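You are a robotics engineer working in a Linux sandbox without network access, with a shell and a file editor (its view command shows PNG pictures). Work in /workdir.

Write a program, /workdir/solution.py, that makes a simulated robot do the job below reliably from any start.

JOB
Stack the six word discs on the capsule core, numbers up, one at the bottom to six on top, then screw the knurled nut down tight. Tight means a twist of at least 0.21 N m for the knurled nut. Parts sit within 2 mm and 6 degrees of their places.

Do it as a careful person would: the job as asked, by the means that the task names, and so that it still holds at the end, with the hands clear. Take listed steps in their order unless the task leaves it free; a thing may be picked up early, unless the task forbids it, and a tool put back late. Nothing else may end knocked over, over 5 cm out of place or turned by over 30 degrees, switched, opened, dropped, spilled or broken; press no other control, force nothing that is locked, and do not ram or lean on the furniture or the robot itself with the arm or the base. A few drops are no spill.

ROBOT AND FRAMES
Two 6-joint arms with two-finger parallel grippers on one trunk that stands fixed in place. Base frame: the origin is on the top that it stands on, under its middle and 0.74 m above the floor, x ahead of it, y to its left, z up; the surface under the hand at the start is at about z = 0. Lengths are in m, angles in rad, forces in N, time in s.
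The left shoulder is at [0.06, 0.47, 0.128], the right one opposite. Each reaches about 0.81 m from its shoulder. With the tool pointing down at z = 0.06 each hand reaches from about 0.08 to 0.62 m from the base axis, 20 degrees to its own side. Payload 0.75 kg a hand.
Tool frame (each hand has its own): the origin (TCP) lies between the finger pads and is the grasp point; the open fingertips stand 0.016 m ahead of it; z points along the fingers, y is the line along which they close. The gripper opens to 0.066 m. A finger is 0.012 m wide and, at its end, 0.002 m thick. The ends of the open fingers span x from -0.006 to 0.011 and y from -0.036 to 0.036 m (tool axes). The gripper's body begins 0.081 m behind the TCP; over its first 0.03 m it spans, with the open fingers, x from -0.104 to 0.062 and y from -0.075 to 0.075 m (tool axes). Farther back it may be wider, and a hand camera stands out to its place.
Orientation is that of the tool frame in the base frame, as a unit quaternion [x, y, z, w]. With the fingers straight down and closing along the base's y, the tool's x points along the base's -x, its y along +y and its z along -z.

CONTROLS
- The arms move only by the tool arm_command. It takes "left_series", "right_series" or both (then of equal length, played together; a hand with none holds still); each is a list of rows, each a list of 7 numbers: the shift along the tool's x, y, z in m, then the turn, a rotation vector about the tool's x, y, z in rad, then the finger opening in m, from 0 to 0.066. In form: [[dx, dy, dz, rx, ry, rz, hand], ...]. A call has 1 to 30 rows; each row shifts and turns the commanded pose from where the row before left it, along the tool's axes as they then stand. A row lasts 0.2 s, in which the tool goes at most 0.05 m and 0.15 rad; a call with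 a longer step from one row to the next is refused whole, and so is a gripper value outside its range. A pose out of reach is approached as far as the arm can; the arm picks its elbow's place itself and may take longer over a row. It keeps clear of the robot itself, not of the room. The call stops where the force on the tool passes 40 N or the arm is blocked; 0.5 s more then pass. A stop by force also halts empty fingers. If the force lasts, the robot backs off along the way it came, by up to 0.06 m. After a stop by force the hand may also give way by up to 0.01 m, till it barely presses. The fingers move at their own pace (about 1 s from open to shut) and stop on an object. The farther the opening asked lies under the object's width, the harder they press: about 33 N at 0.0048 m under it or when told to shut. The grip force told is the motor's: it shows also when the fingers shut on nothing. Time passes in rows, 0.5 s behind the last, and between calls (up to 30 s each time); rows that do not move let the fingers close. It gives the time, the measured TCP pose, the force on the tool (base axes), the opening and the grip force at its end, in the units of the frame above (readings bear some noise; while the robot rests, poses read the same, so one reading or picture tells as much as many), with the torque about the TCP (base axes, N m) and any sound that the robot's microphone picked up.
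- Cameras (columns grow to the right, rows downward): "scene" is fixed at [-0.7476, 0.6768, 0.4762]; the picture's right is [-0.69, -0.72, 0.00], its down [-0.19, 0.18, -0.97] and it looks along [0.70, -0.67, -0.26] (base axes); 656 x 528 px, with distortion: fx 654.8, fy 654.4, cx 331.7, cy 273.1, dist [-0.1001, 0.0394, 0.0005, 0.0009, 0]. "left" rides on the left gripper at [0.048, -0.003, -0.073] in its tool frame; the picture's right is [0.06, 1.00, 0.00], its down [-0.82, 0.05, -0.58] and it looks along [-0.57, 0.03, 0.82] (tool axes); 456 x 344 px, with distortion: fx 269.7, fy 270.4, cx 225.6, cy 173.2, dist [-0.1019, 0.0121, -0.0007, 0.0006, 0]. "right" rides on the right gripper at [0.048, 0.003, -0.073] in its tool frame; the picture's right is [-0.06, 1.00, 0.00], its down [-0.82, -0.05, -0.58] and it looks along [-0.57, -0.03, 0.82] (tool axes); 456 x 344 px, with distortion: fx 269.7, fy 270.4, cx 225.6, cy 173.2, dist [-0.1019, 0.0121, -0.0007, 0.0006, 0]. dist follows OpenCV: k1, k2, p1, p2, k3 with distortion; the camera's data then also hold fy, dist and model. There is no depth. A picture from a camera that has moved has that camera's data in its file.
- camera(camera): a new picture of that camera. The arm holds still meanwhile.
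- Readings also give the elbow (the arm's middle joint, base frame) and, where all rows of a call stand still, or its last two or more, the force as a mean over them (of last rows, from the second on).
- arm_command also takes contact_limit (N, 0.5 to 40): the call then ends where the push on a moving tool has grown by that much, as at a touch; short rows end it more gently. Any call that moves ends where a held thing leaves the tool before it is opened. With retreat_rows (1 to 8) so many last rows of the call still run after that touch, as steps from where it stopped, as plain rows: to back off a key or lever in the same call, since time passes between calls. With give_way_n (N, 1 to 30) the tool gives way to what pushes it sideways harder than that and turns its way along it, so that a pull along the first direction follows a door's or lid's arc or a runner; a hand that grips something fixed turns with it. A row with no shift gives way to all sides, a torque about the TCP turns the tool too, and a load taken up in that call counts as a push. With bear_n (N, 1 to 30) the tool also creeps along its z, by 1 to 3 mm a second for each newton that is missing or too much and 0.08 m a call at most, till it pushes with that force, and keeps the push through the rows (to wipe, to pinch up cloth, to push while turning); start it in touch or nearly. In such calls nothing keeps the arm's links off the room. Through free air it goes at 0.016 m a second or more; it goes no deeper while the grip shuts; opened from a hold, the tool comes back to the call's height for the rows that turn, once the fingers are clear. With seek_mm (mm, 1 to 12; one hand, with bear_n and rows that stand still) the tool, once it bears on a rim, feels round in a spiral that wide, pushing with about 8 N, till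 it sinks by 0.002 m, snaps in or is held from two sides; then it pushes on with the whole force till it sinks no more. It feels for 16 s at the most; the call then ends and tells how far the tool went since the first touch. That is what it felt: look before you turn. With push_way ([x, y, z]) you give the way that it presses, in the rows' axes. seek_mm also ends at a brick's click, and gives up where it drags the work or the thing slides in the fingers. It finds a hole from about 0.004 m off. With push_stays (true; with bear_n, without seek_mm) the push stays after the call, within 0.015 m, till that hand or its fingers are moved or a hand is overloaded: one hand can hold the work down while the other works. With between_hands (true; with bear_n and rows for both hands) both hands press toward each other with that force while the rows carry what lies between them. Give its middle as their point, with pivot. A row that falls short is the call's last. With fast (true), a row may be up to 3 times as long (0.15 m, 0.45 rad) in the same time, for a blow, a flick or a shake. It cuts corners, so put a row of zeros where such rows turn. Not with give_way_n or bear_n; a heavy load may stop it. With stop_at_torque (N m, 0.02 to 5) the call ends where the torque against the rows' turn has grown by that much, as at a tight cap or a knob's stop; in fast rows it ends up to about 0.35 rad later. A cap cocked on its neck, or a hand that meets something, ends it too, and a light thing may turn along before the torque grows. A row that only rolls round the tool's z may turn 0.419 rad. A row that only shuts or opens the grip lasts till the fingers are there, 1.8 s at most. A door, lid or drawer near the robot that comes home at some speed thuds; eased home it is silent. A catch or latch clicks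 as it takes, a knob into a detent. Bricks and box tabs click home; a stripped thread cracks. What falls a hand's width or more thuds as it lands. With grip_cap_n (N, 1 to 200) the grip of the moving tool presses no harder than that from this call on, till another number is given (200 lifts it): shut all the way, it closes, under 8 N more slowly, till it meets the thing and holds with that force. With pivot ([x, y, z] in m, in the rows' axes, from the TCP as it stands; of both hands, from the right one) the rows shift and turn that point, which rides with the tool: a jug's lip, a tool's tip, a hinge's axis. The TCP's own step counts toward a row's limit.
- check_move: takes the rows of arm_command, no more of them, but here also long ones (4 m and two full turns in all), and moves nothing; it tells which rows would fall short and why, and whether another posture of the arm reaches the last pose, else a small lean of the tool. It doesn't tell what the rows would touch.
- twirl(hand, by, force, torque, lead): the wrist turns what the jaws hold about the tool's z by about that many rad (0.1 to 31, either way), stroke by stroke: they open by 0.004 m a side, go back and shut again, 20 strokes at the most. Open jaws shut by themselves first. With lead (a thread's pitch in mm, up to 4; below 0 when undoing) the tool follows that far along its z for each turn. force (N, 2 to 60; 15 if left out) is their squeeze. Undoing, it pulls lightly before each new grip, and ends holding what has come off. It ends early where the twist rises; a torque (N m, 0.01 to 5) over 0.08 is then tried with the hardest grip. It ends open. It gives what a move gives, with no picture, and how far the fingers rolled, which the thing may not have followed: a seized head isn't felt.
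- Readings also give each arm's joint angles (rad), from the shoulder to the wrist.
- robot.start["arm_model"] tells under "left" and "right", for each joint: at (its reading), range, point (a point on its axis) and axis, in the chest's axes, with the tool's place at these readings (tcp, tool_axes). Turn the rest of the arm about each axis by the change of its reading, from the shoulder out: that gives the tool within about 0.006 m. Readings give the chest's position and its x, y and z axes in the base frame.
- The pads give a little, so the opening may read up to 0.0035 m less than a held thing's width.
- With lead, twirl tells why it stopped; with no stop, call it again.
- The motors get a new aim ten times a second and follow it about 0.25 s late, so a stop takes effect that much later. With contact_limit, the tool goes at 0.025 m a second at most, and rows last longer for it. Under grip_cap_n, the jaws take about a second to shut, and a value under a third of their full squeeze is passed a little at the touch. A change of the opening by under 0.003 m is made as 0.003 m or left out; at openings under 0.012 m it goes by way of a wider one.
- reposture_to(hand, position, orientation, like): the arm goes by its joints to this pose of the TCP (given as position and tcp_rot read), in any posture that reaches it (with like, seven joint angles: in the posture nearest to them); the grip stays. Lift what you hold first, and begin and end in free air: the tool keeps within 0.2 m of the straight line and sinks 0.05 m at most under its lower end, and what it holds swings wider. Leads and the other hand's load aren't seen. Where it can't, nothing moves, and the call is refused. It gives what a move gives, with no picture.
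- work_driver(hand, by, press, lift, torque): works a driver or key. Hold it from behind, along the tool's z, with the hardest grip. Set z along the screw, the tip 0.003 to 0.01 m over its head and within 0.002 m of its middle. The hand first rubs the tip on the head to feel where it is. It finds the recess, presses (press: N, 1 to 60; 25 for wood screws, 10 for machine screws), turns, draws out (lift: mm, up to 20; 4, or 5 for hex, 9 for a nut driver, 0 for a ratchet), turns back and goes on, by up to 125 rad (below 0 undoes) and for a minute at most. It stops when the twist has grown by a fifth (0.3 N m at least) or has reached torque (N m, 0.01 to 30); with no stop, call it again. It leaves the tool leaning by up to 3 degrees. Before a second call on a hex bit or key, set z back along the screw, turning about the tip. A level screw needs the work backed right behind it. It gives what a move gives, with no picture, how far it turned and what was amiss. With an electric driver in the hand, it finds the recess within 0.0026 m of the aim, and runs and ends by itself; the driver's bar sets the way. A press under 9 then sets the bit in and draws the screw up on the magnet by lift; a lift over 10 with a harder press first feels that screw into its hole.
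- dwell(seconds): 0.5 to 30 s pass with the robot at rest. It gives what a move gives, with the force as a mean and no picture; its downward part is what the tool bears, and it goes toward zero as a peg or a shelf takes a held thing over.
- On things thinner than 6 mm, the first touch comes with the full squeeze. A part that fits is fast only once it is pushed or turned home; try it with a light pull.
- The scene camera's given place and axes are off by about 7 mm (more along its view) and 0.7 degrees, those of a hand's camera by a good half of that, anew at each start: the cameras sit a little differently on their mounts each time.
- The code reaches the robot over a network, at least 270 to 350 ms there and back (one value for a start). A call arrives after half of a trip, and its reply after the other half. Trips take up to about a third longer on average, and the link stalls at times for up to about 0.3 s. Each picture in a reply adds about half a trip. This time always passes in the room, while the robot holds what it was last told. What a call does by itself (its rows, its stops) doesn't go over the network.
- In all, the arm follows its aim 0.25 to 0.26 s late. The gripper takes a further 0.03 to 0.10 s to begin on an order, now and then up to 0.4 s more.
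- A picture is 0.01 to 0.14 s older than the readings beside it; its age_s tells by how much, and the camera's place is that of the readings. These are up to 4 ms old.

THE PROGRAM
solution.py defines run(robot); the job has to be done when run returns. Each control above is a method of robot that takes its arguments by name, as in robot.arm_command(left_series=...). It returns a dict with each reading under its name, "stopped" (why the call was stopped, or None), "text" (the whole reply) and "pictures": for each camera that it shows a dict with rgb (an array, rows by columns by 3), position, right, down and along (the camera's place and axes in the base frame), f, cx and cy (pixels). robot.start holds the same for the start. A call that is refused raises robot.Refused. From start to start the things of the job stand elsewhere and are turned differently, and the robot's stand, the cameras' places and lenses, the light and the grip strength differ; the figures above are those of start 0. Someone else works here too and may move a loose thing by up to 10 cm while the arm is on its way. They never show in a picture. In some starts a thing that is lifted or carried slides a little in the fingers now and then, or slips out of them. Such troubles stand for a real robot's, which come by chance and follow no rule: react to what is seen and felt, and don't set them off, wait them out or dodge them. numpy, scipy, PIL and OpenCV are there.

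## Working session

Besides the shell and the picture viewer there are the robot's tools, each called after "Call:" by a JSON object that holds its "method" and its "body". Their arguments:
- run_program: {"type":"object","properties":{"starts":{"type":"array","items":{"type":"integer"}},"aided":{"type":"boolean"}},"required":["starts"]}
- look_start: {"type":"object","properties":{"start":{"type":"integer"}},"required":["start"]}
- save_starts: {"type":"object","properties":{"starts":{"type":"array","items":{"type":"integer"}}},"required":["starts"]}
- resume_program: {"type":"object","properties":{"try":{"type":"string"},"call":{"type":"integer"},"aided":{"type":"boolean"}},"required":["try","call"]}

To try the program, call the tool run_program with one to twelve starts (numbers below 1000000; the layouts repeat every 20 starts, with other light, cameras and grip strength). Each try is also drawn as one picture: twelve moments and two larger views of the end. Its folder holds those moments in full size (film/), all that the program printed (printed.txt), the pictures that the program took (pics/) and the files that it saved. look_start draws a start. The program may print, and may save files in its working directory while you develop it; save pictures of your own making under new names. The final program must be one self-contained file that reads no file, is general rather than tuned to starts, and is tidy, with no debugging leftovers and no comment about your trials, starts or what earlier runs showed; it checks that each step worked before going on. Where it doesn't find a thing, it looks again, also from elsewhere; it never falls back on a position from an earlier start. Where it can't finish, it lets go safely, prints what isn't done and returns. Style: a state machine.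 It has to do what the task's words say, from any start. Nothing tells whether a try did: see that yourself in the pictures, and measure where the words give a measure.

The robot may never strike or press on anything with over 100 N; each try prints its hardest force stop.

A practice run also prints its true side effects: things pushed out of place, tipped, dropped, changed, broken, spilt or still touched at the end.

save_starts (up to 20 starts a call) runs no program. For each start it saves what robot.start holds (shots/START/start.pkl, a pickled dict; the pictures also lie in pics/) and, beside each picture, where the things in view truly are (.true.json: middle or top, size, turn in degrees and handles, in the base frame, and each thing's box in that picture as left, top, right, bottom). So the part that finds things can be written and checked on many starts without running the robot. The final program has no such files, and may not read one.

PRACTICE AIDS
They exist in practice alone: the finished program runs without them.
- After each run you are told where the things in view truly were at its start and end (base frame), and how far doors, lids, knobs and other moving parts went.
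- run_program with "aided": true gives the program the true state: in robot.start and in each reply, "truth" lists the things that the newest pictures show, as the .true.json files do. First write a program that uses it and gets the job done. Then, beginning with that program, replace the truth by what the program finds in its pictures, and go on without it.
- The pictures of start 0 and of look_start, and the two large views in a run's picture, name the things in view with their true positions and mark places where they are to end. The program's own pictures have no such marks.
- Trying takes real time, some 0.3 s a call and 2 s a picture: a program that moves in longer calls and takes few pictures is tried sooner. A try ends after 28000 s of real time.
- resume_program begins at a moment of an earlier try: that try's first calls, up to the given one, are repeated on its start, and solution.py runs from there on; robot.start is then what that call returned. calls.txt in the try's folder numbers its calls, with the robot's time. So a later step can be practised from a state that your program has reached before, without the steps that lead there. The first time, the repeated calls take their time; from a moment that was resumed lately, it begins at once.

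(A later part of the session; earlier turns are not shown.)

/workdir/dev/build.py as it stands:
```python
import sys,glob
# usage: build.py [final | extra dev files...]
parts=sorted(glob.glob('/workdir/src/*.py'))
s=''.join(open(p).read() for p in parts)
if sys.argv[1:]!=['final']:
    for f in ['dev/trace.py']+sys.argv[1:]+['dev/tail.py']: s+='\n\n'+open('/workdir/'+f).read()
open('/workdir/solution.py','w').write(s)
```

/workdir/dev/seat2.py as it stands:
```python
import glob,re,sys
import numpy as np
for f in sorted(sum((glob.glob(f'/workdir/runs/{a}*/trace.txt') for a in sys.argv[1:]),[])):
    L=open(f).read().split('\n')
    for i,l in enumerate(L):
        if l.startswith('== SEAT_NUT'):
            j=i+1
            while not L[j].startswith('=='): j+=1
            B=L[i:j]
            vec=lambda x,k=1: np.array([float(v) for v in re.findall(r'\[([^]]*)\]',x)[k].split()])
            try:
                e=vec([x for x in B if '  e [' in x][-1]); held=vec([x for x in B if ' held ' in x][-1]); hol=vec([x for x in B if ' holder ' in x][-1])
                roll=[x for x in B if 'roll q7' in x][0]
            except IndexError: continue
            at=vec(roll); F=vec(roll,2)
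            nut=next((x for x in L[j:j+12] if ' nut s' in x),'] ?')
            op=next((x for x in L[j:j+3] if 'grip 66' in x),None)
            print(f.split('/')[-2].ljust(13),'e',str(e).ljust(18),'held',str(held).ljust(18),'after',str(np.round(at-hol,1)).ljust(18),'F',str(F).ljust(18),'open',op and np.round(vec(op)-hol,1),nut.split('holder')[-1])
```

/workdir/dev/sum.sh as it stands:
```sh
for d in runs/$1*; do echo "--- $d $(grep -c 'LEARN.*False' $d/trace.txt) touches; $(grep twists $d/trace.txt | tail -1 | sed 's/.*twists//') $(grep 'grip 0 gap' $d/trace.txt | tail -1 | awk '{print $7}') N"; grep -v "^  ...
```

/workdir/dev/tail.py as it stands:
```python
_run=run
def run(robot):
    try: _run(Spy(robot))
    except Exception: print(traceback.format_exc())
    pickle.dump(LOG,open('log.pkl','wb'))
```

Call:
{"method": "run_program", "body": {"starts": [138,142,143,144,145,146,147,148,149,150,151,158]}}

```text
start 138: the program ran to its end; ended at 632 s after 445 calls; force stops 0; side effects: none; picture: runs/051_start138/film.png
truly, at the start (base frame, m): word disc middle [0.221, 0.053, 0.019], turned -93.0 degrees; word disc middle [0.258, -0.023, 0.019], turned -111.0 degrees; word disc middle [0.24, 0.11, 0.019], turned -102.0 degrees; word disc middle [0.297, 0.09, 0.019], turned -129.0 degrees; word disc middle [0.202, -0.004, 0.019], turned -84.0 degrees; word disc middle [0.278, 0.034, 0.019], turned -120.0 degrees; knurled nut middle [0.222, -0.153, 0.007], turned -108.0 degrees; capsule core middle [0.335, -0.15, 0.028], turned -90.0 degrees; disc stand middle [0.249, 0.043, 0.01], turned -109.0 degrees; capsule leaflet middle [0.571, -0.2, 0.133], turned -102.0 degrees
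truly, at the end (base frame, m): word disc middle [0.335, -0.15, 0.024], turned -96.0 degrees; word disc middle [0.335, -0.15, 0.026], turned -99.0 degrees; word disc middle [0.335, -0.15, 0.029], turned -105.0 degrees; word disc middle [0.335, -0.15, 0.032], turned -135.0 degrees; word disc middle [0.335, -0.15, 0.035], turned -66.0 degrees; word disc middle [0.335, -0.15, 0.038], turned -142.0 degrees; knurled nut middle [0.335, -0.15, 0.047], turned -6.0 degrees; capsule core middle [0.335, -0.15, 0.028], turned -92.0 degrees; capsule leaflet middle [0.571, -0.2, 0.133], turned -102.0 degrees; disc stand middle [0.25, 0.043, 0.01], turned -109.0 degrees
Done: six discs are stacked and the nut has taken a twist of about 0.30 N m.

start 142: the program ran to its end; ended at 617 s after 395 calls; force stops 0; side effects: none; picture: runs/051_start142/film.png
truly, at the start (base frame, m): word disc middle [0.109, 0.188, 0.019], turned -76.0 degrees; word disc middle [0.167, 0.126, 0.019], turned -94.0 degrees; word disc middle [0.111, 0.248, 0.019], turned -85.0 degrees; word disc middle [0.171, 0.246, 0.019], turned -112.0 degrees; word disc middle [0.107, 0.128, 0.019], turned -67.0 degrees; word disc middle [0.169, 0.186, 0.019], turned -103.0 degrees; knurled nut middle [0.141, -0.074, 0.007], turned 158.0 degrees; boxed capsule kit middle [0.473, -0.467, 0.066], turned -89.0 degrees; boxed capsule kit middle [0.477, -0.47, 0.022], turned -90.0 degrees; boxed capsule kit middle [0.482, -0.593, 0.022], turned -88.0 degrees; disc stand middle [0.139, 0.187, 0.01], turned -92.0 degrees; capsule leaflet middle [0.376, 0.049, 0.133], turned -94.0 degrees; capsule core middle [0.185, 0.0, 0.028], turned -90.0 degrees
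truly, at the end (base frame, m): word disc middle [0.185, 0.0, 0.024], turned -114.0 degrees; word disc middle [0.185, 0.0, 0.026], turned -135.0 degrees; word disc middle [0.185, 0.0, 0.029], turned -133.0 degrees; word disc middle [0.185, 0.0, 0.032], turned -163.0 degrees; word disc middle [0.185, 0.0, 0.035], turned -133.0 degrees; word disc middle [0.185, 0.0, 0.038], turned 169.0 degrees; knurled nut middle [0.185, 0.0, 0.047], turned -143.0 degrees; boxed capsule kit middle [0.473, -0.467, 0.066], turned -89.0 degrees; disc stand middle [0.138, 0.187, 0.01], turned -93.0 degrees; boxed capsule kit middle [0.477, -0.47, 0.022], turned -90.0 degrees; boxed capsule kit middle [0.482, -0.593, 0.022], turned -88.0 degrees; capsule leaflet middle [0.376, 0.049, 0.133], turned -94.0 degrees; capsule core middle [0.185, 0.0, 0.028], turned -92.0 degrees
Done: six discs are stacked and the nut has taken a twist of about 0.36 N m.

start 143: the program ran to its end; ended at 594 s after 371 calls; force stops 0; side effects: none; picture: runs/051_start143/film.png
truly, at the start (base frame, m): word disc middle [0.227, 0.238, 0.019], turned -56.0 degrees; word disc middle [0.302, 0.199, 0.019], turned -74.0 degrees; word disc middle [0.208, 0.295, 0.019], turned -65.0 degrees; word disc middle [0.265, 0.314, 0.019], turned -92.0 degrees; word disc middle [0.245, 0.181, 0.019], turned -47.0 degrees; word disc middle [0.284, 0.256, 0.019], turned -83.0 degrees; knurled nut middle [0.231, -0.139, 0.007], turned -151.0 degrees; boxed capsule kit middle [0.523, -0.417, 0.066], turned -89.0 degrees; boxed capsule kit middle [0.527, -0.42, 0.022], turned -90.0 degrees; boxed capsule kit middle [0.532, -0.543, 0.022], turned -88.0 degrees; disc stand middle [0.255, 0.247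, 0.01], turned -72.0 degrees; capsule leaflet middle [0.464, 0.116, 0.133], turned -86.0 degrees; capsule core middle [0.235, 0.05, 0.028], turned -90.0 degrees
truly, at the end (base frame, m): word disc middle [0.235, 0.05, 0.024], turned -59.0 degrees; word disc middle [0.235, 0.05, 0.026], turned -74.0 degrees; word disc middle [0.235, 0.05, 0.029], turned -67.0 degrees; word disc middle [0.235, 0.05, 0.032], turned -94.0 degrees; word disc middle [0.235, 0.05, 0.035], turned -47.0 degrees; word disc middle [0.235, 0.05, 0.038], turned -86.0 degrees; knurled nut middle [0.235, 0.05, 0.047], turned -92.0 degrees; disc stand middle [0.255, 0.247, 0.01], turned -72.0 degrees; boxed capsule kit middle [0.523, -0.417, 0.066], turned -89.0 degrees; boxed capsule kit middle [0.527, -0.42, 0.022], turned -90.0 degrees; capsule leaflet middle [0.464, 0.116, 0.133], turned -86.0 degrees; boxed capsule kit middle [0.532, -0.543, 0.022], turned -88.0 degrees; capsule core middle [0.235, 0.05, 0.028], turned -92.0 degrees
Done: six discs are stacked and the nut has taken a twist of about 0.33 N m.

start 144: the program ran to its end; ended at 624 s after 401 calls; force stops 0; side effects: none; picture: runs/051_start144/film.png
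truly, at the start (base frame, m): word disc middle [0.22, 0.106, 0.019], turned -72.0 degrees; word disc middle [0.281, 0.048, 0.019], turned -90.0 degrees; word disc middle [0.218, 0.166, 0.019], turned -81.0 degrees; word disc middle [0.278, 0.168, 0.019], turned -108.0 degrees; word disc middle [0.221, 0.046, 0.019], turned -63.0 degrees; word disc middle [0.28, 0.108, 0.019], turned -99.0 degrees; knurled nut middle [0.253, -0.286, 0.007], turned -116.0 degrees; disc stand middle [0.25, 0.107, 0.01], turned -88.0 degrees; capsule core middle [0.285, -0.1, 0.028], turned -90.0 degrees; capsule leaflet middle [0.508, -0.032, 0.133], turned -87.0 degrees
truly, at the end (base frame, m): word disc middle [0.285, -0.1, 0.024], turned -78.0 degrees; word disc middle [0.284, -0.1, 0.026], turned -92.0 degrees; word disc middle [0.285, -0.1, 0.029], turned -83.0 degrees; word disc middle [0.285, -0.1, 0.032], turned -105.0 degrees; word disc middle [0.285, -0.1, 0.035], turned -67.0 degrees; word disc middle [0.285, -0.1, 0.038], turned -114.0 degrees; knurled nut middle [0.285, -0.1, 0.047], turned -56.0 degrees; capsule core middle [0.285, -0.1, 0.028], turned -92.0 degrees; disc stand middle [0.25, 0.107, 0.01], turned -88.0 degrees; boxed capsule kit middle [0.573, -0.567, 0.066], turned -89.0 degrees; boxed capsule kit middle [0.577, -0.57, 0.022], turned -90.0 degrees
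Done: six discs are stacked and the nut has taken a twist of about 0.30 N m.

start 145: the program ran to its end; ended at 555 s after 365 calls; force stops 0; side effects: none; picture: runs/051_start145/film.png
truly, at the start (base frame, m): word disc middle [0.208, -0.022, 0.019], turned -44.0 degrees; word disc middle [0.29, -0.045, 0.019], turned -62.0 degrees; word disc middle [0.179, 0.03, 0.019], turned -53.0 degrees; word disc middle [0.231, 0.06, 0.019], turned -80.0 degrees; word disc middle [0.238, -0.074, 0.019], turned -35.0 degrees; word disc middle [0.26, 0.008, 0.019], turned -71.0 degrees; knurled nut middle [0.372, -0.236, 0.007], turned 162.0 degrees; capsule leaflet middle [0.525, -0.24, 0.133], turned -97.0 degrees; disc stand middle [0.234, -0.007, 0.01], turned -60.0 degrees; capsule core middle [0.285, -0.15, 0.028], turned -90.0 degrees; boxed capsule kit middle [0.573, -0.617, 0.066], turned -89.0 degrees; boxed capsule kit middle [0.577, -0.62, 0.022], turned -90.0 degrees
truly, at the end (base frame, m): word disc middle [0.285, -0.15, 0.024], turned -47.0 degrees; word disc middle [0.285, -0.15, 0.026], turned -66.0 degrees; word disc middle [0.285, -0.15, 0.029], turned -57.0 degrees; word disc middle [0.285, -0.15, 0.032], turned -88.0 degrees; word disc middle [0.285, -0.15, 0.035], turned -40.0 degrees; word disc middle [0.285, -0.15, 0.038], turned -78.0 degrees; knurled nut middle [0.285, -0.15, 0.047], turned -135.0 degrees; capsule core middle [0.285, -0.15, 0.028], turned -92.0 degrees; capsule leaflet middle [0.525, -0.24, 0.133], turned -97.0 degrees; boxed capsule kit middle [0.573, -0.617, 0.066], turned -89.0 degrees; disc stand middle [0.234, -0.007, 0.01], turned -60.0 degrees
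Done: six discs are stacked and the nut has taken a twist of about 0.31 N m.

start 146: the program ran to its end; ended at 651 s after 446 calls; force stops 0; side effects: none; picture: runs/051_start146/film.png
truly, at the start (base frame, m): word disc middle [0.196, 0.103, 0.019], turned -98.0 degrees; word disc middle [0.226, 0.024, 0.019], turned -116.0 degrees; word disc middle [0.221, 0.158, 0.019], turned -107.0 degrees; word disc middle [0.276, 0.133, 0.019], turned -134.0 degrees; word disc middle [0.171, 0.049, 0.019], turned -89.0 degrees; word disc middle [0.251, 0.079, 0.019], turned -125.0 degrees; knurled nut middle [0.19, -0.129, 0.007], turned 6.0 degrees; capsule leaflet middle [0.46, 0.062, 0.133], turned -87.0 degrees; capsule core middle [0.285, -0.05, 0.028], turned -90.0 degrees; disc stand middle [0.223, 0.091, 0.01], turned -114.0 degrees
truly, at the end (base frame, m): word disc middle [0.285, -0.05, 0.024], turned -100.0 degrees; word disc middle [0.285, -0.05, 0.026], turned -116.0 degrees; word disc middle [0.285, -0.05, 0.029], turned -109.0 degrees; word disc middle [0.285, -0.05, 0.032], turned -139.0 degrees; word disc middle [0.285, -0.05, 0.035], turned -74.0 degrees; word disc middle [0.285, -0.05, 0.038], turned -129.0 degrees; knurled nut middle [0.285, -0.05, 0.047], turned 67.0 degrees; disc stand middle [0.223, 0.091, 0.01], turned -115.0 degrees; capsule core middle [0.285, -0.05, 0.028], turned -92.0 degrees; boxed capsule kit middle [0.573, -0.517, 0.066], turned -89.0 degrees; capsule leaflet middle [0.46, 0.062, 0.133], turned -87.0 degrees; boxed capsule kit middle [0.577, -0.52, 0.022], turned -90.0 degrees
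Done: six discs are stacked and the nut has taken a twist of about 0.33 N m.

start 147: the program ran to its end; ended at 627 s after 424 calls; force stops 0; side effects: none; picture: runs/051_start147/film.png
truly, at the start (base frame, m): word disc middle [0.197, 0.117, 0.019], turned -67.0 degrees; word disc middle [0.264, 0.064, 0.019], turned -85.0 degrees; word disc middle [0.19, 0.176, 0.019], turned -76.0 degrees; word disc middle [0.204, 0.057, 0.019], turned -58.0 degrees; word disc middle [0.257, 0.124, 0.019], turned -94.0 degrees; knurled nut middle [0.238, -0.355, 0.007], turned -22.0 degrees; capsule leaflet middle [0.484, -0.015, 0.133], turned -100.0 degrees; disc stand middle [0.227, 0.12, 0.01], turned -83.0 degrees; capsule core middle [0.235, -0.1, 0.028], turned -90.0 degrees; boxed capsule kit middle [0.523, -0.567, 0.066], turned -89.0 degrees
truly, at the end (base frame, m): word disc middle [0.235, -0.1, 0.024], turned -73.0 degrees; word disc middle [0.235, -0.1, 0.026], turned -84.0 degrees; word disc middle [0.235, -0.1, 0.029], turned -79.0 degrees; word disc middle [0.235, -0.1, 0.032], turned -109.0 degrees; word disc middle [0.235, -0.1, 0.035], turned -69.0 degrees; word disc middle [0.235, -0.1, 0.038], turned -99.0 degrees; knurled nut middle [0.235, -0.1, 0.047], turned 18.0 degrees; disc stand middle [0.227, 0.12, 0.01], turned -83.0 degrees; capsule core middle [0.235, -0.1, 0.028], turned -92.0 degrees; boxed capsule kit middle [0.523, -0.567, 0.066], turned -89.0 degrees; boxed capsule kit middle [0.527, -0.57, 0.022], turned -90.0 degrees
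Done: six discs are stacked and the nut has taken a twist of about 0.32 N m.

start 148: the program ran to its end; ended at 603 s after 407 calls; force stops 0; side effects: none; picture: runs/051_start148/film.png
truly, at the start (base frame, m): word disc middle [0.183, 0.178, 0.019], turned -93.0 degrees; word disc middle [0.22, 0.102, 0.019], turned -111.0 degrees; word disc middle [0.202, 0.235, 0.019], turned -102.0 degrees; word disc middle [0.258, 0.216, 0.019], turned -129.0 degrees; word disc middle [0.163, 0.121, 0.019], turned -84.0 degrees; word disc middle [0.239, 0.159, 0.019], turned -120.0 degrees; knurled nut middle [0.287, -0.267, 0.007], turned 88.0 degrees; capsule leaflet middle [0.446, 0.008, 0.133], turned -98.0 degrees; capsule core middle [0.235, -0.05, 0.028], turned -90.0 degrees; disc stand middle [0.211, 0.169, 0.01], turned -109.0 degrees
truly, at the end (base frame, m): word disc middle [0.235, -0.051, 0.024], turned -93.0 degrees; word disc middle [0.235, -0.05, 0.026], turned -110.0 degrees; word disc middle [0.235, -0.05, 0.029], turned -104.0 degrees; word disc middle [0.234, -0.05, 0.032], turned -132.0 degrees; word disc middle [0.235, -0.05, 0.035], turned -98.0 degrees; word disc middle [0.235, -0.05, 0.038], turned -125.0 degrees; knurled nut middle [0.235, -0.05, 0.047], turned 142.0 degrees; disc stand middle [0.211, 0.169, 0.01], turned -109.0 degrees; boxed capsule kit middle [0.527, -0.52, 0.022], turned -90.0 degrees; capsule core middle [0.235, -0.05, 0.028], turned -92.0 degrees
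Done: six discs are stacked and the nut has taken a twist of about 0.31 N m.

start 149: the program ran to its end; ended at 645 s after 429 calls; force stops 0; side effects: none; picture: runs/051_start149/film.png
truly, at the start (base frame, m): word disc middle [0.213, 0.169, 0.019], turned -97.0 degrees; word disc middle [0.244, 0.09, 0.019], turned -115.0 degrees; word disc middle [0.236, 0.224, 0.019], turned -106.0 degrees; word disc middle [0.291, 0.2, 0.019], turned -133.0 degrees; word disc middle [0.189, 0.114, 0.019], turned -88.0 degrees; word disc middle [0.268, 0.145, 0.019], turned -124.0 degrees; knurled nut middle [0.259, -0.238, 0.007], turned -11.0 degrees; capsule core middle [0.335, -0.05, 0.028], turned -90.0 degrees; disc stand middle [0.24, 0.157, 0.01], turned -113.0 degrees; capsule leaflet middle [0.561, -0.092, 0.133], turned -87.0 degrees
truly, at the end (base frame, m): word disc middle [0.335, -0.049, 0.024], turned -101.0 degrees; word disc middle [0.335, -0.049, 0.026], turned -119.0 degrees; word disc middle [0.335, -0.049, 0.029], turned -108.0 degrees; word disc middle [0.335, -0.049, 0.032], turned -139.0 degrees; word disc middle [0.335, -0.05, 0.035], turned -94.0 degrees; word disc middle [0.335, -0.05, 0.038], turned -131.0 degrees; knurled nut middle [0.335, -0.05, 0.047], turned 40.0 degrees; disc stand middle [0.24, 0.157, 0.01], turned -113.0 degrees; capsule core middle [0.335, -0.05, 0.028], turned -92.0 degrees; boxed capsule kit middle [0.623, -0.517, 0.066], turned -89.0 degrees; capsule leaflet middle [0.561, -0.092, 0.133], turned -87.0 degrees
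Done: six discs are stacked and the nut has taken a twist of about 0.34 N m.

start 150: the program ran to its end; ended at 570 s after 374 calls; force stops 0; side effects: none; picture: runs/051_start150/film.png
truly, at the start (base frame, m): word disc middle [0.149, 0.109, 0.019], turned -58.0 degrees; word disc middle [0.223, 0.067, 0.019], turned -76.0 degrees; word disc middle [0.133, 0.166, 0.019], turned -67.0 degrees; word disc middle [0.19, 0.183, 0.019], turned -94.0 degrees; word disc middle [0.165, 0.051, 0.019], turned -49.0 degrees; word disc middle [0.207, 0.125, 0.019], turned -85.0 degrees; knurled nut middle [0.241, -0.335, 0.007], turned -27.0 degrees; capsule leaflet middle [0.429, -0.098, 0.133], turned -99.0 degrees; disc stand middle [0.178, 0.117, 0.01], turned -74.0 degrees; capsule core middle [0.235, -0.05, 0.028], turned -90.0 degrees
truly, at the end (base frame, m): word disc middle [0.235, -0.05, 0.024], turned -47.0 degrees; word disc middle [0.235, -0.05, 0.026], turned -77.0 degrees; word disc middle [0.235, -0.05, 0.029], turned -68.0 degrees; word disc middle [0.235, -0.05, 0.032], turned -113.0 degrees; word disc middle [0.235, -0.05, 0.035], turned -50.0 degrees; word disc middle [0.235, -0.05, 0.038], turned -86.0 degrees; knurled nut middle [0.235, -0.05, 0.047], turned 3.0 degrees; boxed capsule kit middle [0.523, -0.517, 0.066], turned -89.0 degrees; disc stand middle [0.177, 0.117, 0.01], turned -74.0 degrees; capsule leaflet middle [0.429, -0.098, 0.133], turned -99.0 degrees; boxed capsule kit middle [0.527, -0.52, 0.022], turned -90.0 degrees; capsule core middle [0.235, -0.05, 0.028], turned -91.0 degrees; boxed capsule kit middle [0.532, -0.643, 0.022], turned -88.0 degrees
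Done: six discs are stacked and the nut has taken a twist of about 0.34 N m.

start 151: the program ran to its end; ended at 627 s after 423 calls; force stops 0; side effects: none; picture: runs/051_start151/film.png
truly, at the start (base frame, m): word disc middle [0.211, 0.102, 0.019], turned -94.0 degrees; word disc middle [0.247, 0.025, 0.019], turned -112.0 degrees; word disc middle [0.232, 0.159, 0.019], turned -103.0 degrees; word disc middle [0.288, 0.138, 0.019], turned -130.0 degrees; word disc middle [0.19, 0.046, 0.019], turned -85.0 degrees; word disc middle [0.267, 0.082, 0.019], turned -121.0 degrees; knurled nut middle [0.355, -0.138, 0.007], turned 91.0 degrees; capsule core middle [0.335, -0.05, 0.028], turned -90.0 degrees; capsule leaflet middle [0.542, -0.071, 0.133], turned -78.0 degrees; disc stand middle [0.239, 0.092, 0.01], turned -110.0 degrees
truly, at the end (base frame, m): word disc middle [0.335, -0.049, 0.024], turned -96.0 degrees; word disc middle [0.335, -0.05, 0.026], turned -114.0 degrees; word disc middle [0.335, -0.049, 0.029], turned -105.0 degrees; word disc middle [0.335, -0.049, 0.032], turned -135.0 degrees; word disc middle [0.335, -0.05, 0.035], turned -84.0 degrees; word disc middle [0.335, -0.05, 0.038], turned -123.0 degrees; knurled nut middle [0.335, -0.05, 0.047], turned 150.0 degrees; disc stand middle [0.239, 0.093, 0.01], turned -110.0 degrees; capsule core middle [0.335, -0.05, 0.028], turned -92.0 degrees; boxed capsule kit middle [0.623, -0.517, 0.066], turned -89.0 degrees; capsule leaflet middle [0.542, -0.071, 0.133], turned -78.0 degrees
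Done: six discs are stacked and the nut has taken a twist of about 0.33 N m.

start 158: the program ran to its end; ended at 554 s after 380 calls; force stops 0; side effects: none; picture: runs/051_start158/film.png
truly, at the start (base frame, m): word disc middle [0.221, 0.053, 0.019], turned -93.0 degrees; word disc middle [0.258, -0.023, 0.019], turned -111.0 degrees; word disc middle [0.24, 0.11, 0.019], turned -102.0 degrees; word disc middle [0.297, 0.09, 0.019], turned -129.0 degrees; word disc middle [0.202, -0.004, 0.019], turned -84.0 degrees; word disc middle [0.278, 0.034, 0.019], turned -120.0 degrees; knurled nut middle [0.222, -0.153, 0.007], turned -108.0 degrees; capsule core middle [0.335, -0.15, 0.028], turned -90.0 degrees; disc stand middle [0.249, 0.043, 0.01], turned -109.0 degrees; capsule leaflet middle [0.571, -0.2, 0.133], turned -102.0 degrees
truly, at the end (base frame, m): word disc middle [0.335, -0.15, 0.024], turned -96.0 degrees; word disc middle [0.335, -0.15, 0.026], turned -114.0 degrees; word disc middle [0.335, -0.15, 0.029], turned -106.0 degrees; word disc middle [0.335, -0.15, 0.032], turned -136.0 degrees; word disc middle [0.335, -0.15, 0.035], turned -88.0 degrees; word disc middle [0.335, -0.15, 0.038], turned -125.0 degrees; knurled nut middle [0.335, -0.15, 0.047], turned -56.0 degrees; capsule core middle [0.335, -0.15, 0.028], turned -92.0 degrees; capsule leaflet middle [0.571, -0.2, 0.133], turned -102.0 degrees; disc stand middle [0.249, 0.043, 0.01], turned -109.0 degrees
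Done: six discs are stacked and the nut has taken a twist of about 0.31 N m.
```

```bash
cd /workdir; cp -r src src_v4; sh dev/sum.sh 051; python dev/seat2.py 051; for d in runs/051*; do echo -n "$(awk '/^== SEAT_NUT/{f=1;next} /^==/{f=0} f' $d/trace.txt | grep -c 'roll q7') "; done; echo; for d in runs/051*; do grep -B2 "grip 0 gap" $d/trace.txt | grep -A1 "settle False" | grep settle | sed "s|^|$d|"; done
```

```text
--- runs/051_start138 1 touches;  [29. 27. 30.] 32.8 N
PREP1 FIND1 ok1 FIND2 PICK2 CARR2 ALIG2 THRE2 ALIG2 ALIG2 THRE2 INSP2 ok3 ok4 ok5 ok6 FIND7 PICK7 CARR7 ALIG7 SEAT7 RUN+ TIGH7 TIGH7 TIGH7 INSP7 FINI7 
--- runs/051_start142 0 touches;  [32. 36.] 32.6 N
PREP1 FIND1 ok1 ok2 ok3 ok4 ok5 ok6 FIND7 PICK7 CARR7 ALIG7 SEAT7 RUN+ TIGH7 RUN+ TIGH7 TIGH7 INSP7 FINI7 
--- runs/051_start143 0 touches;  [30. 32.] 33.5 N
PREP1 FIND1 ok1 ok2 ok3 ok4 ok5 ok6 FIND7 PICK7 CARR7 ALIG7 SEAT7 RUN+ TIGH7 TIGH7 INSP7 FINI7 
--- runs/051_start144 0 touches;  [27. 30.] 30.0 N
PREP1 FIND1 ok1 ok2 ok3 ok4 ok5 ok6 FIND7 PICK7 CARR7 ALIG7 SEAT7 RUN+ TIGH7 TIGH7 INSP7 FINI7 
--- runs/051_start145 1 touches;  [31. 31.] 30.9 N
PREP1 FIND1 ok1 FIND2 PICK2 CARR2 ALIG2 THRE2 ALIG2 ALIG2 ALIG2 THRE2 INSP2 ok3 ok4 ok5 ok6 FIND7 PICK7 CARR7 ALIG7 SEAT7 RUN+ TIGH7 TIGH7 INSP7 FINI7 
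--- runs/051_start146 1 touches;  [32. 32.] 32.9 N
PREP1 FIND1 ok1 ok2 ok3 ok4 ok5 FIND6 PICK6 CARR6 ALIG6 THRE6 ALIG6 THRE6 INSP6 FIND7 PICK7 CARR7 ALIG7 SEAT7 RUN+ TIGH7 TIGH7 INSP7 FINI7 
--- runs/051_start147 2 touches;  [31. 32.] 32.5 N
PREP1 FIND1 ok1 ok2 ok3 ok4 ok5 FIND6 PICK6 CARR6 ALIG6 THRE6 ALIG6 THRE6 ALIG6 THRE6 INSP6 FIND7 PICK7 CARR7 ALIG7 SEAT7 RUN+ TIGH7 TIGH7 INSP7 FINI7 
--- runs/051_start148 0 touches;  [23. 18. 31.] 27.2 N
PREP1 FIND1 FIND1 PICK1 CARR1 ALIG1 ALIG1 THRE1 INSP1 ok2 ok3 ok4 ok5 FIND6 PICK6 CARR6 ALIG6 ALIG6 THRE6 INSP6 FIND7 PICK7 CARR7 ALIG7 SEAT7 RUN+ TIGH7 TIGH7 TIGH7 INSP7 FINI7 
--- runs/051_start149 0 touches;  [30. 34.] 32.6 N
PREP1 FIND1 ok1 ok2 ok3 ok4 ok5 ok6 FIND7 PICK7 CARR7 ALIG7 SEAT7 RUN+ TIGH7 TIGH7 INSP7 FINI7 
--- runs/051_start150 0 touches;  [31. 34.] 33.2 N
PREP1 FIND1 ok1 ok2 ok3 ok4 ok5 ok6 FIND7 PICK7 CARR7 ALIG7 SEAT7 RUN+ TIGH7 TIGH7 INSP7 FINI7 
--- runs/051_start151 3 touches;  [32. 30.] 33.4 N
PREP1 FIND1 ok1 ok2 ok3 FIND4 PICK4 CARR4 ALIG4 THRE4 ALIG4 THRE4 ALIG4 THRE4 ALIG4 THRE4 INSP4 ok5 ok6 FIND7 PICK7 CARR7 ALIG7 SEAT7 RUN+ TIGH7 TIGH7 INSP7 FINI7 
--- runs/051_start158 1 touches;  [22. 31.] 33.0 N
PREP1 FIND1 ok1 ok2 ok3 ok4 FIND5 PICK5 CARR5 ALIG5 THRE5 ALIG5 THRE5 INSP5 ok6 FIND7 PICK7 CARR7 ALIG7 SEAT7 RUN+ TIGH7 TIGH7 INSP7 FINI7 
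051_start138  e [-1.3 -0.4 -0.1]   held [ 0.8 -0.2  4.5]   after [-1.1  0.1 66.5]   F [-1.4 -1.7  6.6]   open [-1.2 -0.1 65.6]  [-1.6 -0.1 61.6]  
051_start142  e [-0.  -0.2  0.1]   held [ 1.8 -0.2  1.7]   after [ 0.4 -0.7 63.9]   F [-0.6 -4.3  0.8]   open [ 0.5 -0.3 63.8]  [ 0.1  0.1 60.4]  
051_start143  e [ 0.5 -0.3 -0.2]   held [2.1 0.1 1.6]      after [ 0.4 -1.7 63.4]   F [-0.7 -0.3  3.8]   open [ 3.1 -3.8 61.7]  [ 0.9  0.5 60.9]  
051_start144  e [-0.4  0.1  0.9]   held [ 2.  -0.1  5.6]   after [ 0.2 -0.8 68.5]   F [-0.8  0.2  4.4]   open [-0.2 -0.6 68.1]  [-0.5 -1.3 58.9]  
051_start145  e [ 0.6 -0.1 -0.1]   held [ 2.4 -0.1  1.3]   after [ 0.7 -1.5 63.3]   F [-1.1 -3.6  6.9]   open [-0.1  0.5 63.3]  [ 0.6 -0.4 61.3]  
051_start146  e [1.5 1.  0.1]      held [1.5 0.1 8.2]      after [ 1.2  0.5 70.3]   F [0.8 1.4 9.5]      open [ 0.5  1.1 69.5]  [ 1.2 -0.5 59.8]  
051_start147  e [0.7 1.4 1.4]      held [3.3 0.1 4.7]      after [ 1.3 -0.7 68.1]   F [0.3 0.2 4.2]      open [ 1.2 -0.7 68.1]  [ 0.1 -0.9 60.5]  
051_start148  e [ 0.5 -0.4 -0.8]   held [ 0. -0.  7.]      after [ 1.1  1.1 68.1]   F [-1.6 -5.9  4.6]   open [ 1.1  1.1 65.7]  [ 1.3  0.2 61.2]  
051_start149  e [-0.2 -0.5 -0.1]   held [ 2.1 -0.2  3.3]   after [ 0.3 -1.7 65.2]   F [-1.4 -2.1 -1.9]   open [-0.2 -2.4 65.3]  [-0.4 -1.  60. ]  
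051_start150  e [-0.7  2.3 -0. ]   held [ 5.1 -0.7 -0.2]   after [ 0.3 -1.7 61.9]   F [-1.4 -7.2  2.9]   open [-2.5  0.9 61.8]  [-0.5 -0.1 60.9]  
051_start151  e [-0.4 -0.1 -0.5]   held [ 1.8 -0.1  1.4]   after [-0.1 -0.6 63. ]   F [-1.7 -2.7  3.9]   open [-0.1 -0.6 62.1]  [-0.9 -0.4 60.1]  
051_start158  e [ 1.1 -0.  -0.2]   held [ 2.3 -0.   2.5]   after [ 0.8 -1.1 64.3]   F [-0.5 -2.3  4.9]   open [ 0.  -0.6 64.1]  [ 2.5 -0.1 62.3]  
1 1 1 1 1 1 1 1 1 1 1 1 
runs/051_start138   [351] settle False miss [1.6 1.8 3.1] F [1.4 2.7 1.2]
runs/051_start138   [352] settle True miss [ 0.7  0.8 -0.3] F [2.1 2.6 1.9]
runs/051_start143   [299] settle False miss [0.6 1.  6.5] F [-2.6 -9.7 -2.2]
runs/051_start143   [301] settle True miss [-0.1 -0.9 -2.5] F [2.  8.4 1. ]
runs/051_start144   [38] settle False miss [ 0.1 -1.6 -3.8] F [ 0.3 -0.9 -3.7]
runs/051_start144   [39] settle True miss [-0.1 -2.4 -2.4] F [-0.8 -1.1 -3.9]
runs/051_start144   [325] settle False miss [2.4 3.1 3.4] F [2.2 4.  1.6]
runs/051_start144   [328] settle True miss [ 0.2 -0.7  1.2] F [-2.4 -3.5 -2.2]
runs/051_start145   [266] settle False miss [2.2 2.1 1.5] F [1.4 1.  1.8]
runs/051_start145   [267] settle True miss [-0.1  0.5 -1.3] F [3.4 1.5 2. ]
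runs/051_start146   [369] settle False miss [0.7 2.  2.8] F [-1.6 -3.7  1.5]
runs/051_start146   [371] settle True miss [-0.4  0.4 -2.6] F [2.2 5.4 1.1]
runs/051_start146   [384] settle False miss [-0.5 -0.5 -3.1] F [ 2.6  5.9 -0.1]
runs/051_start146   [390] settle True miss [-0.3  0.7 -2.3] F [1.7 4.5 1.3]
runs/051_start148   [393] settle False miss [0.8 1.3 0.2] F [1.9 4.7 0.1]
runs/051_start148   [393] settle True miss [0.8 1.3 0.2] F [1.9 4.7 0.1]
runs/051_start149   [301] settle False miss [ 0.2  0.3 -0.3] F [2.8 2.9 0.7]
runs/051_start149   [301] settle True miss [ 0.2  0.3 -0.3] F [2.8 2.9 0.7]
runs/051_start150   [278] settle False miss [-0.   0.5 -1.8] F [2.  4.9 0.8]
runs/051_start150   [278] settle True miss [-0.   0.5 -1.8] F [2.  4.9 0.8]
runs/051_start151   [321] settle False miss [-0.9 -0.1 -1.9] F [2.4 3.7 1. ]
runs/051_start151   [321] settle True miss [-0.9 -0.1 -1.9] F [2.4 3.7 1. ]
runs/051_start158   [267] settle False miss [1.  3.6 2.7] F [0.5 0.2 2.6]
runs/051_start158   [268] settle True miss [-0.1  1.  -0.2] F [1.1 2.3 1.5]
```

View /workdir/runs/051_start142/film.png

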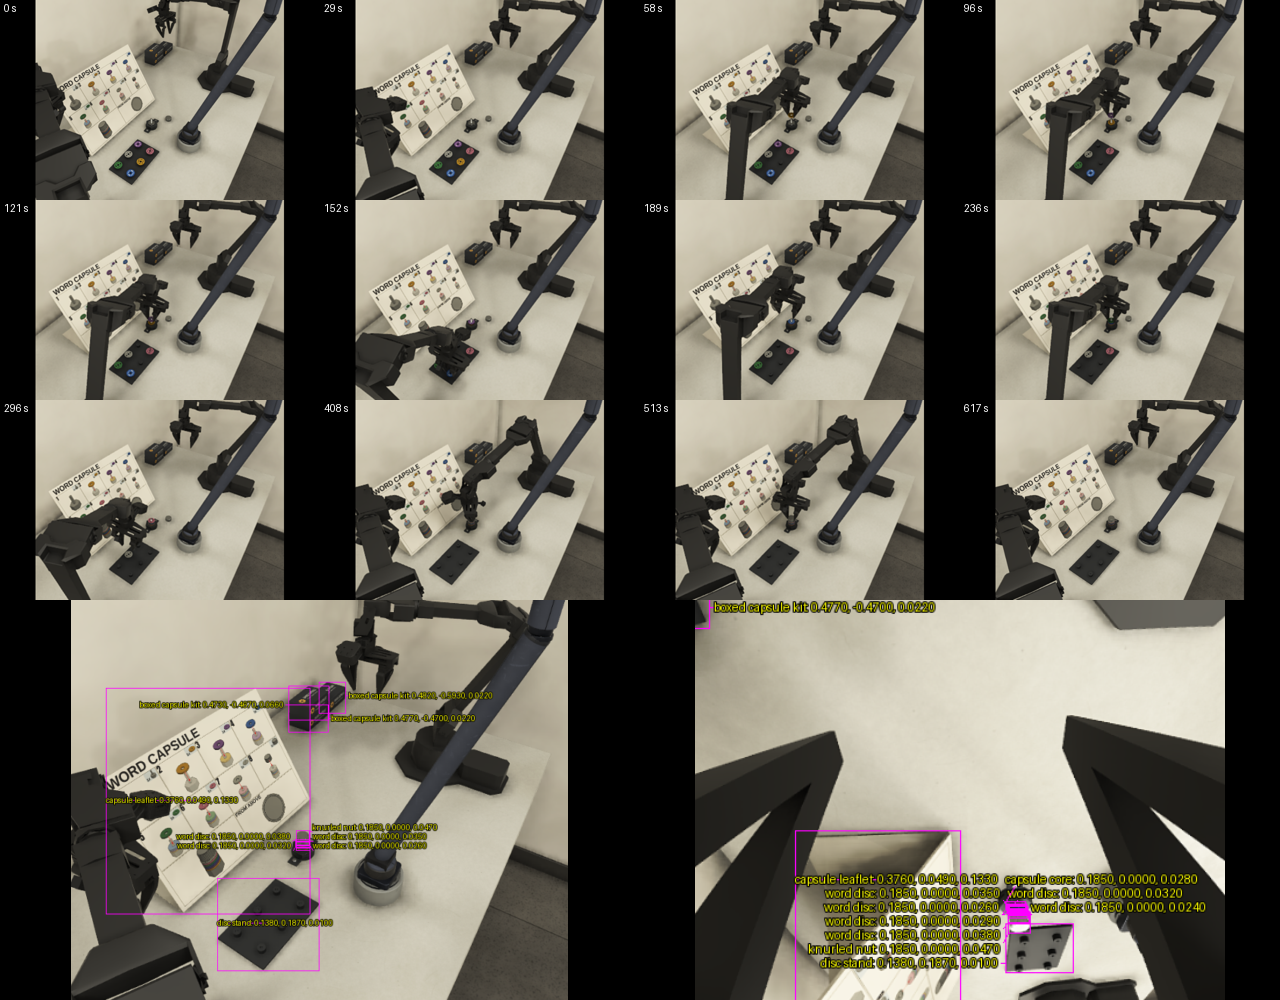

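```bash
cd /workdir && cat dev/p12.py; for r in 035 036 037 038 039 040; do for d in runs/$r*; do echo "-- $d"; grep -v "^   \|^==" $d/trace.txt | cut -c1-120 | tail -12; done; done
```

```text
PLAN={}
_play=Arm.play
def play(self,rows,**o):
    j=LAST.get('job')
    if j and LAST.get('carry') and j.part in PLAN and self.opening==0 and len(rows)>3:
        k=max(1,int(round(len(rows)*PLAN.pop(j.part))))
        _play(self,rows[:k],**o)
        _play(self,[[0.]*6+[0.04]]); _play(self,[[0.]*6+[0.]]); self.forget_command()
        print('DROP of',j.part,'at',mm(self.pose.position),'call',CALLS[0])
        return 'the held thing left the tool'
    return _play(self,rows,**o)
Arm.play=play
_carry=Job.carry
def carry(self):
    LAST['job']=self; LAST['carry']=True
    try: return _carry(self)
    finally: LAST['carry']=False
Job.carry=carry
_run0=run
def run(robot):
    rng=np.random.default_rng(int(abs(robot.start['left_position'][1])*1e4))
    for p in range(1,8): PLAN[p]=float(rng.choice([.3,.4,.5,.6,.7,.8,1.]))
    print('PLAN',PLAN)
    _run0(robot)
-- runs/035_start63
PICK, disc 2: stopped in row 6 (left hand): the force on the tool passed its limit at 46 N (the readings are from after 
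PICK, disc 2: stopped in row 6 (left hand): the force on the tool passed its limit at 51 N (the readings are from after 
PICK, disc 2: stopped in row 5 (left hand): the force on the tool passed its limit at 53 N (the readings are from after 
PICK, disc 2: the fingers do not come to rest around it
PICK, disc 2: stopped in row 6 (left hand): the force on the tool passed its limit at 50 N (the readings are from after 
PICK, disc 2: stopped in row 5 (left hand): the force on the tool passed its limit at 48 N (the readings are from after 
PICK, disc 2: stopped in row 6 (left hand): the force on the tool passed its limit at 52 N (the readings are from after 
PICK, disc 2: stopped in row 5 (left hand): the force on the tool passed its limit at 51 N (the readings are from after 
PICK, disc 2: stopped in row 6 (left hand): the force on the tool passed its limit at 51 N (the readings are from after 
PICK, disc 2: stopped in row 5 (left hand): the force on the tool passed its limit at 50 N (the readings are from after 
Not done: stacking disc 2, stacking disc 3, stacking disc 4, stacking disc 5, stacking disc 6, screwing the knurled nut 
-- runs/036_start64
PICK, disc 2: the fingers do not come to rest around it
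INSPECT, disc 2: stopped in row 4 (right hand): the force on the tool passed its limit at 40 N (the readings are from af
PICK, disc 2: the fingers do not come to rest around it
PICK, disc 2: the fingers do not come to rest around it
PICK, disc 2: the fingers do not come to rest around it
PICK, disc 2: the fingers do not come to rest around it
PICK, disc 2: the fingers do not come to rest around it
PICK, disc 2: the fingers do not come to rest around it
PICK, disc 2: the fingers do not come to rest around it
PICK, disc 2: the fingers do not come to rest around it
Not done: stacking disc 2, stacking disc 3, stacking disc 4, stacking disc 5, stacking disc 6, screwing the knurled nut 
-- runs/037_start62
PICK, disc 6: stopped in row 5 (left hand): the force on the tool passed its limit at 44 N (the readings are from after 
PICK, disc 6: stopped in row 6 (left hand): the force on the tool passed its limit at 51 N (the readings are from after 
PICK, disc 6: stopped in row 5 (left hand): the force on the tool passed its limit at 52 N (the readings are from after 
PICK, disc 6: the fingers do not come to rest around it
PICK, disc 6: stopped in row 6 (left hand): the force on the tool passed its limit at 47 N (the readings are from after 
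TURN_OVER, disc 6: it does not show under the fingers
PICK, disc 6: the fingers shut to 0 mm
PICK, disc 6: the fingers shut to 0 mm
TURN_OVER, disc 6: it does not show under the fingers
Not done: stacking disc 6, screwing the knurled nut down tight
-- runs/038_start63
PICK, disc 2: it does not show under the fingers
Not done: stacking disc 3, stacking disc 4, stacking disc 5, stacking disc 6, screwing the knurled nut down tight
-- runs/039_start64
Not done: stacking disc 3, stacking disc 4, stacking disc 5, stacking disc 6, screwing the knurled nut down tight
-- runs/040_start62
TURN_OVER, disc 6: a pose is out of the left arm's reach
PICK, disc 6: stopped in row 1 (left hand): the force on the tool passed its limit at 45 N (the readings are from after 
Not done: screwing the knurled nut down tight
```

```bash
cd /workdir && sed 's/    for p in range(1,8): PLAN\[p\]=.*/    for p in list(rng.choice(np.arange(1,7),2,replace=False))+[7]: PLAN[int(p)]=float(rng.choice([.2,.3,.4,.5,.6,.7,.8,1.]))/' dev/p12.py > dev/p18.py && tail -5 dev/p18.py && python dev/build.py dev/p18.py
```

```text
def run(robot):
    rng=np.random.default_rng(int(abs(robot.start['left_position'][1])*1e4))
    for p in list(rng.choice(np.arange(1,7),2,replace=False))+[7]: PLAN[int(p)]=float(rng.choice([.2,.3,.4,.5,.6,.7,.8,1.]))
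    print('PLAN',PLAN)
    _run0(robot)
```

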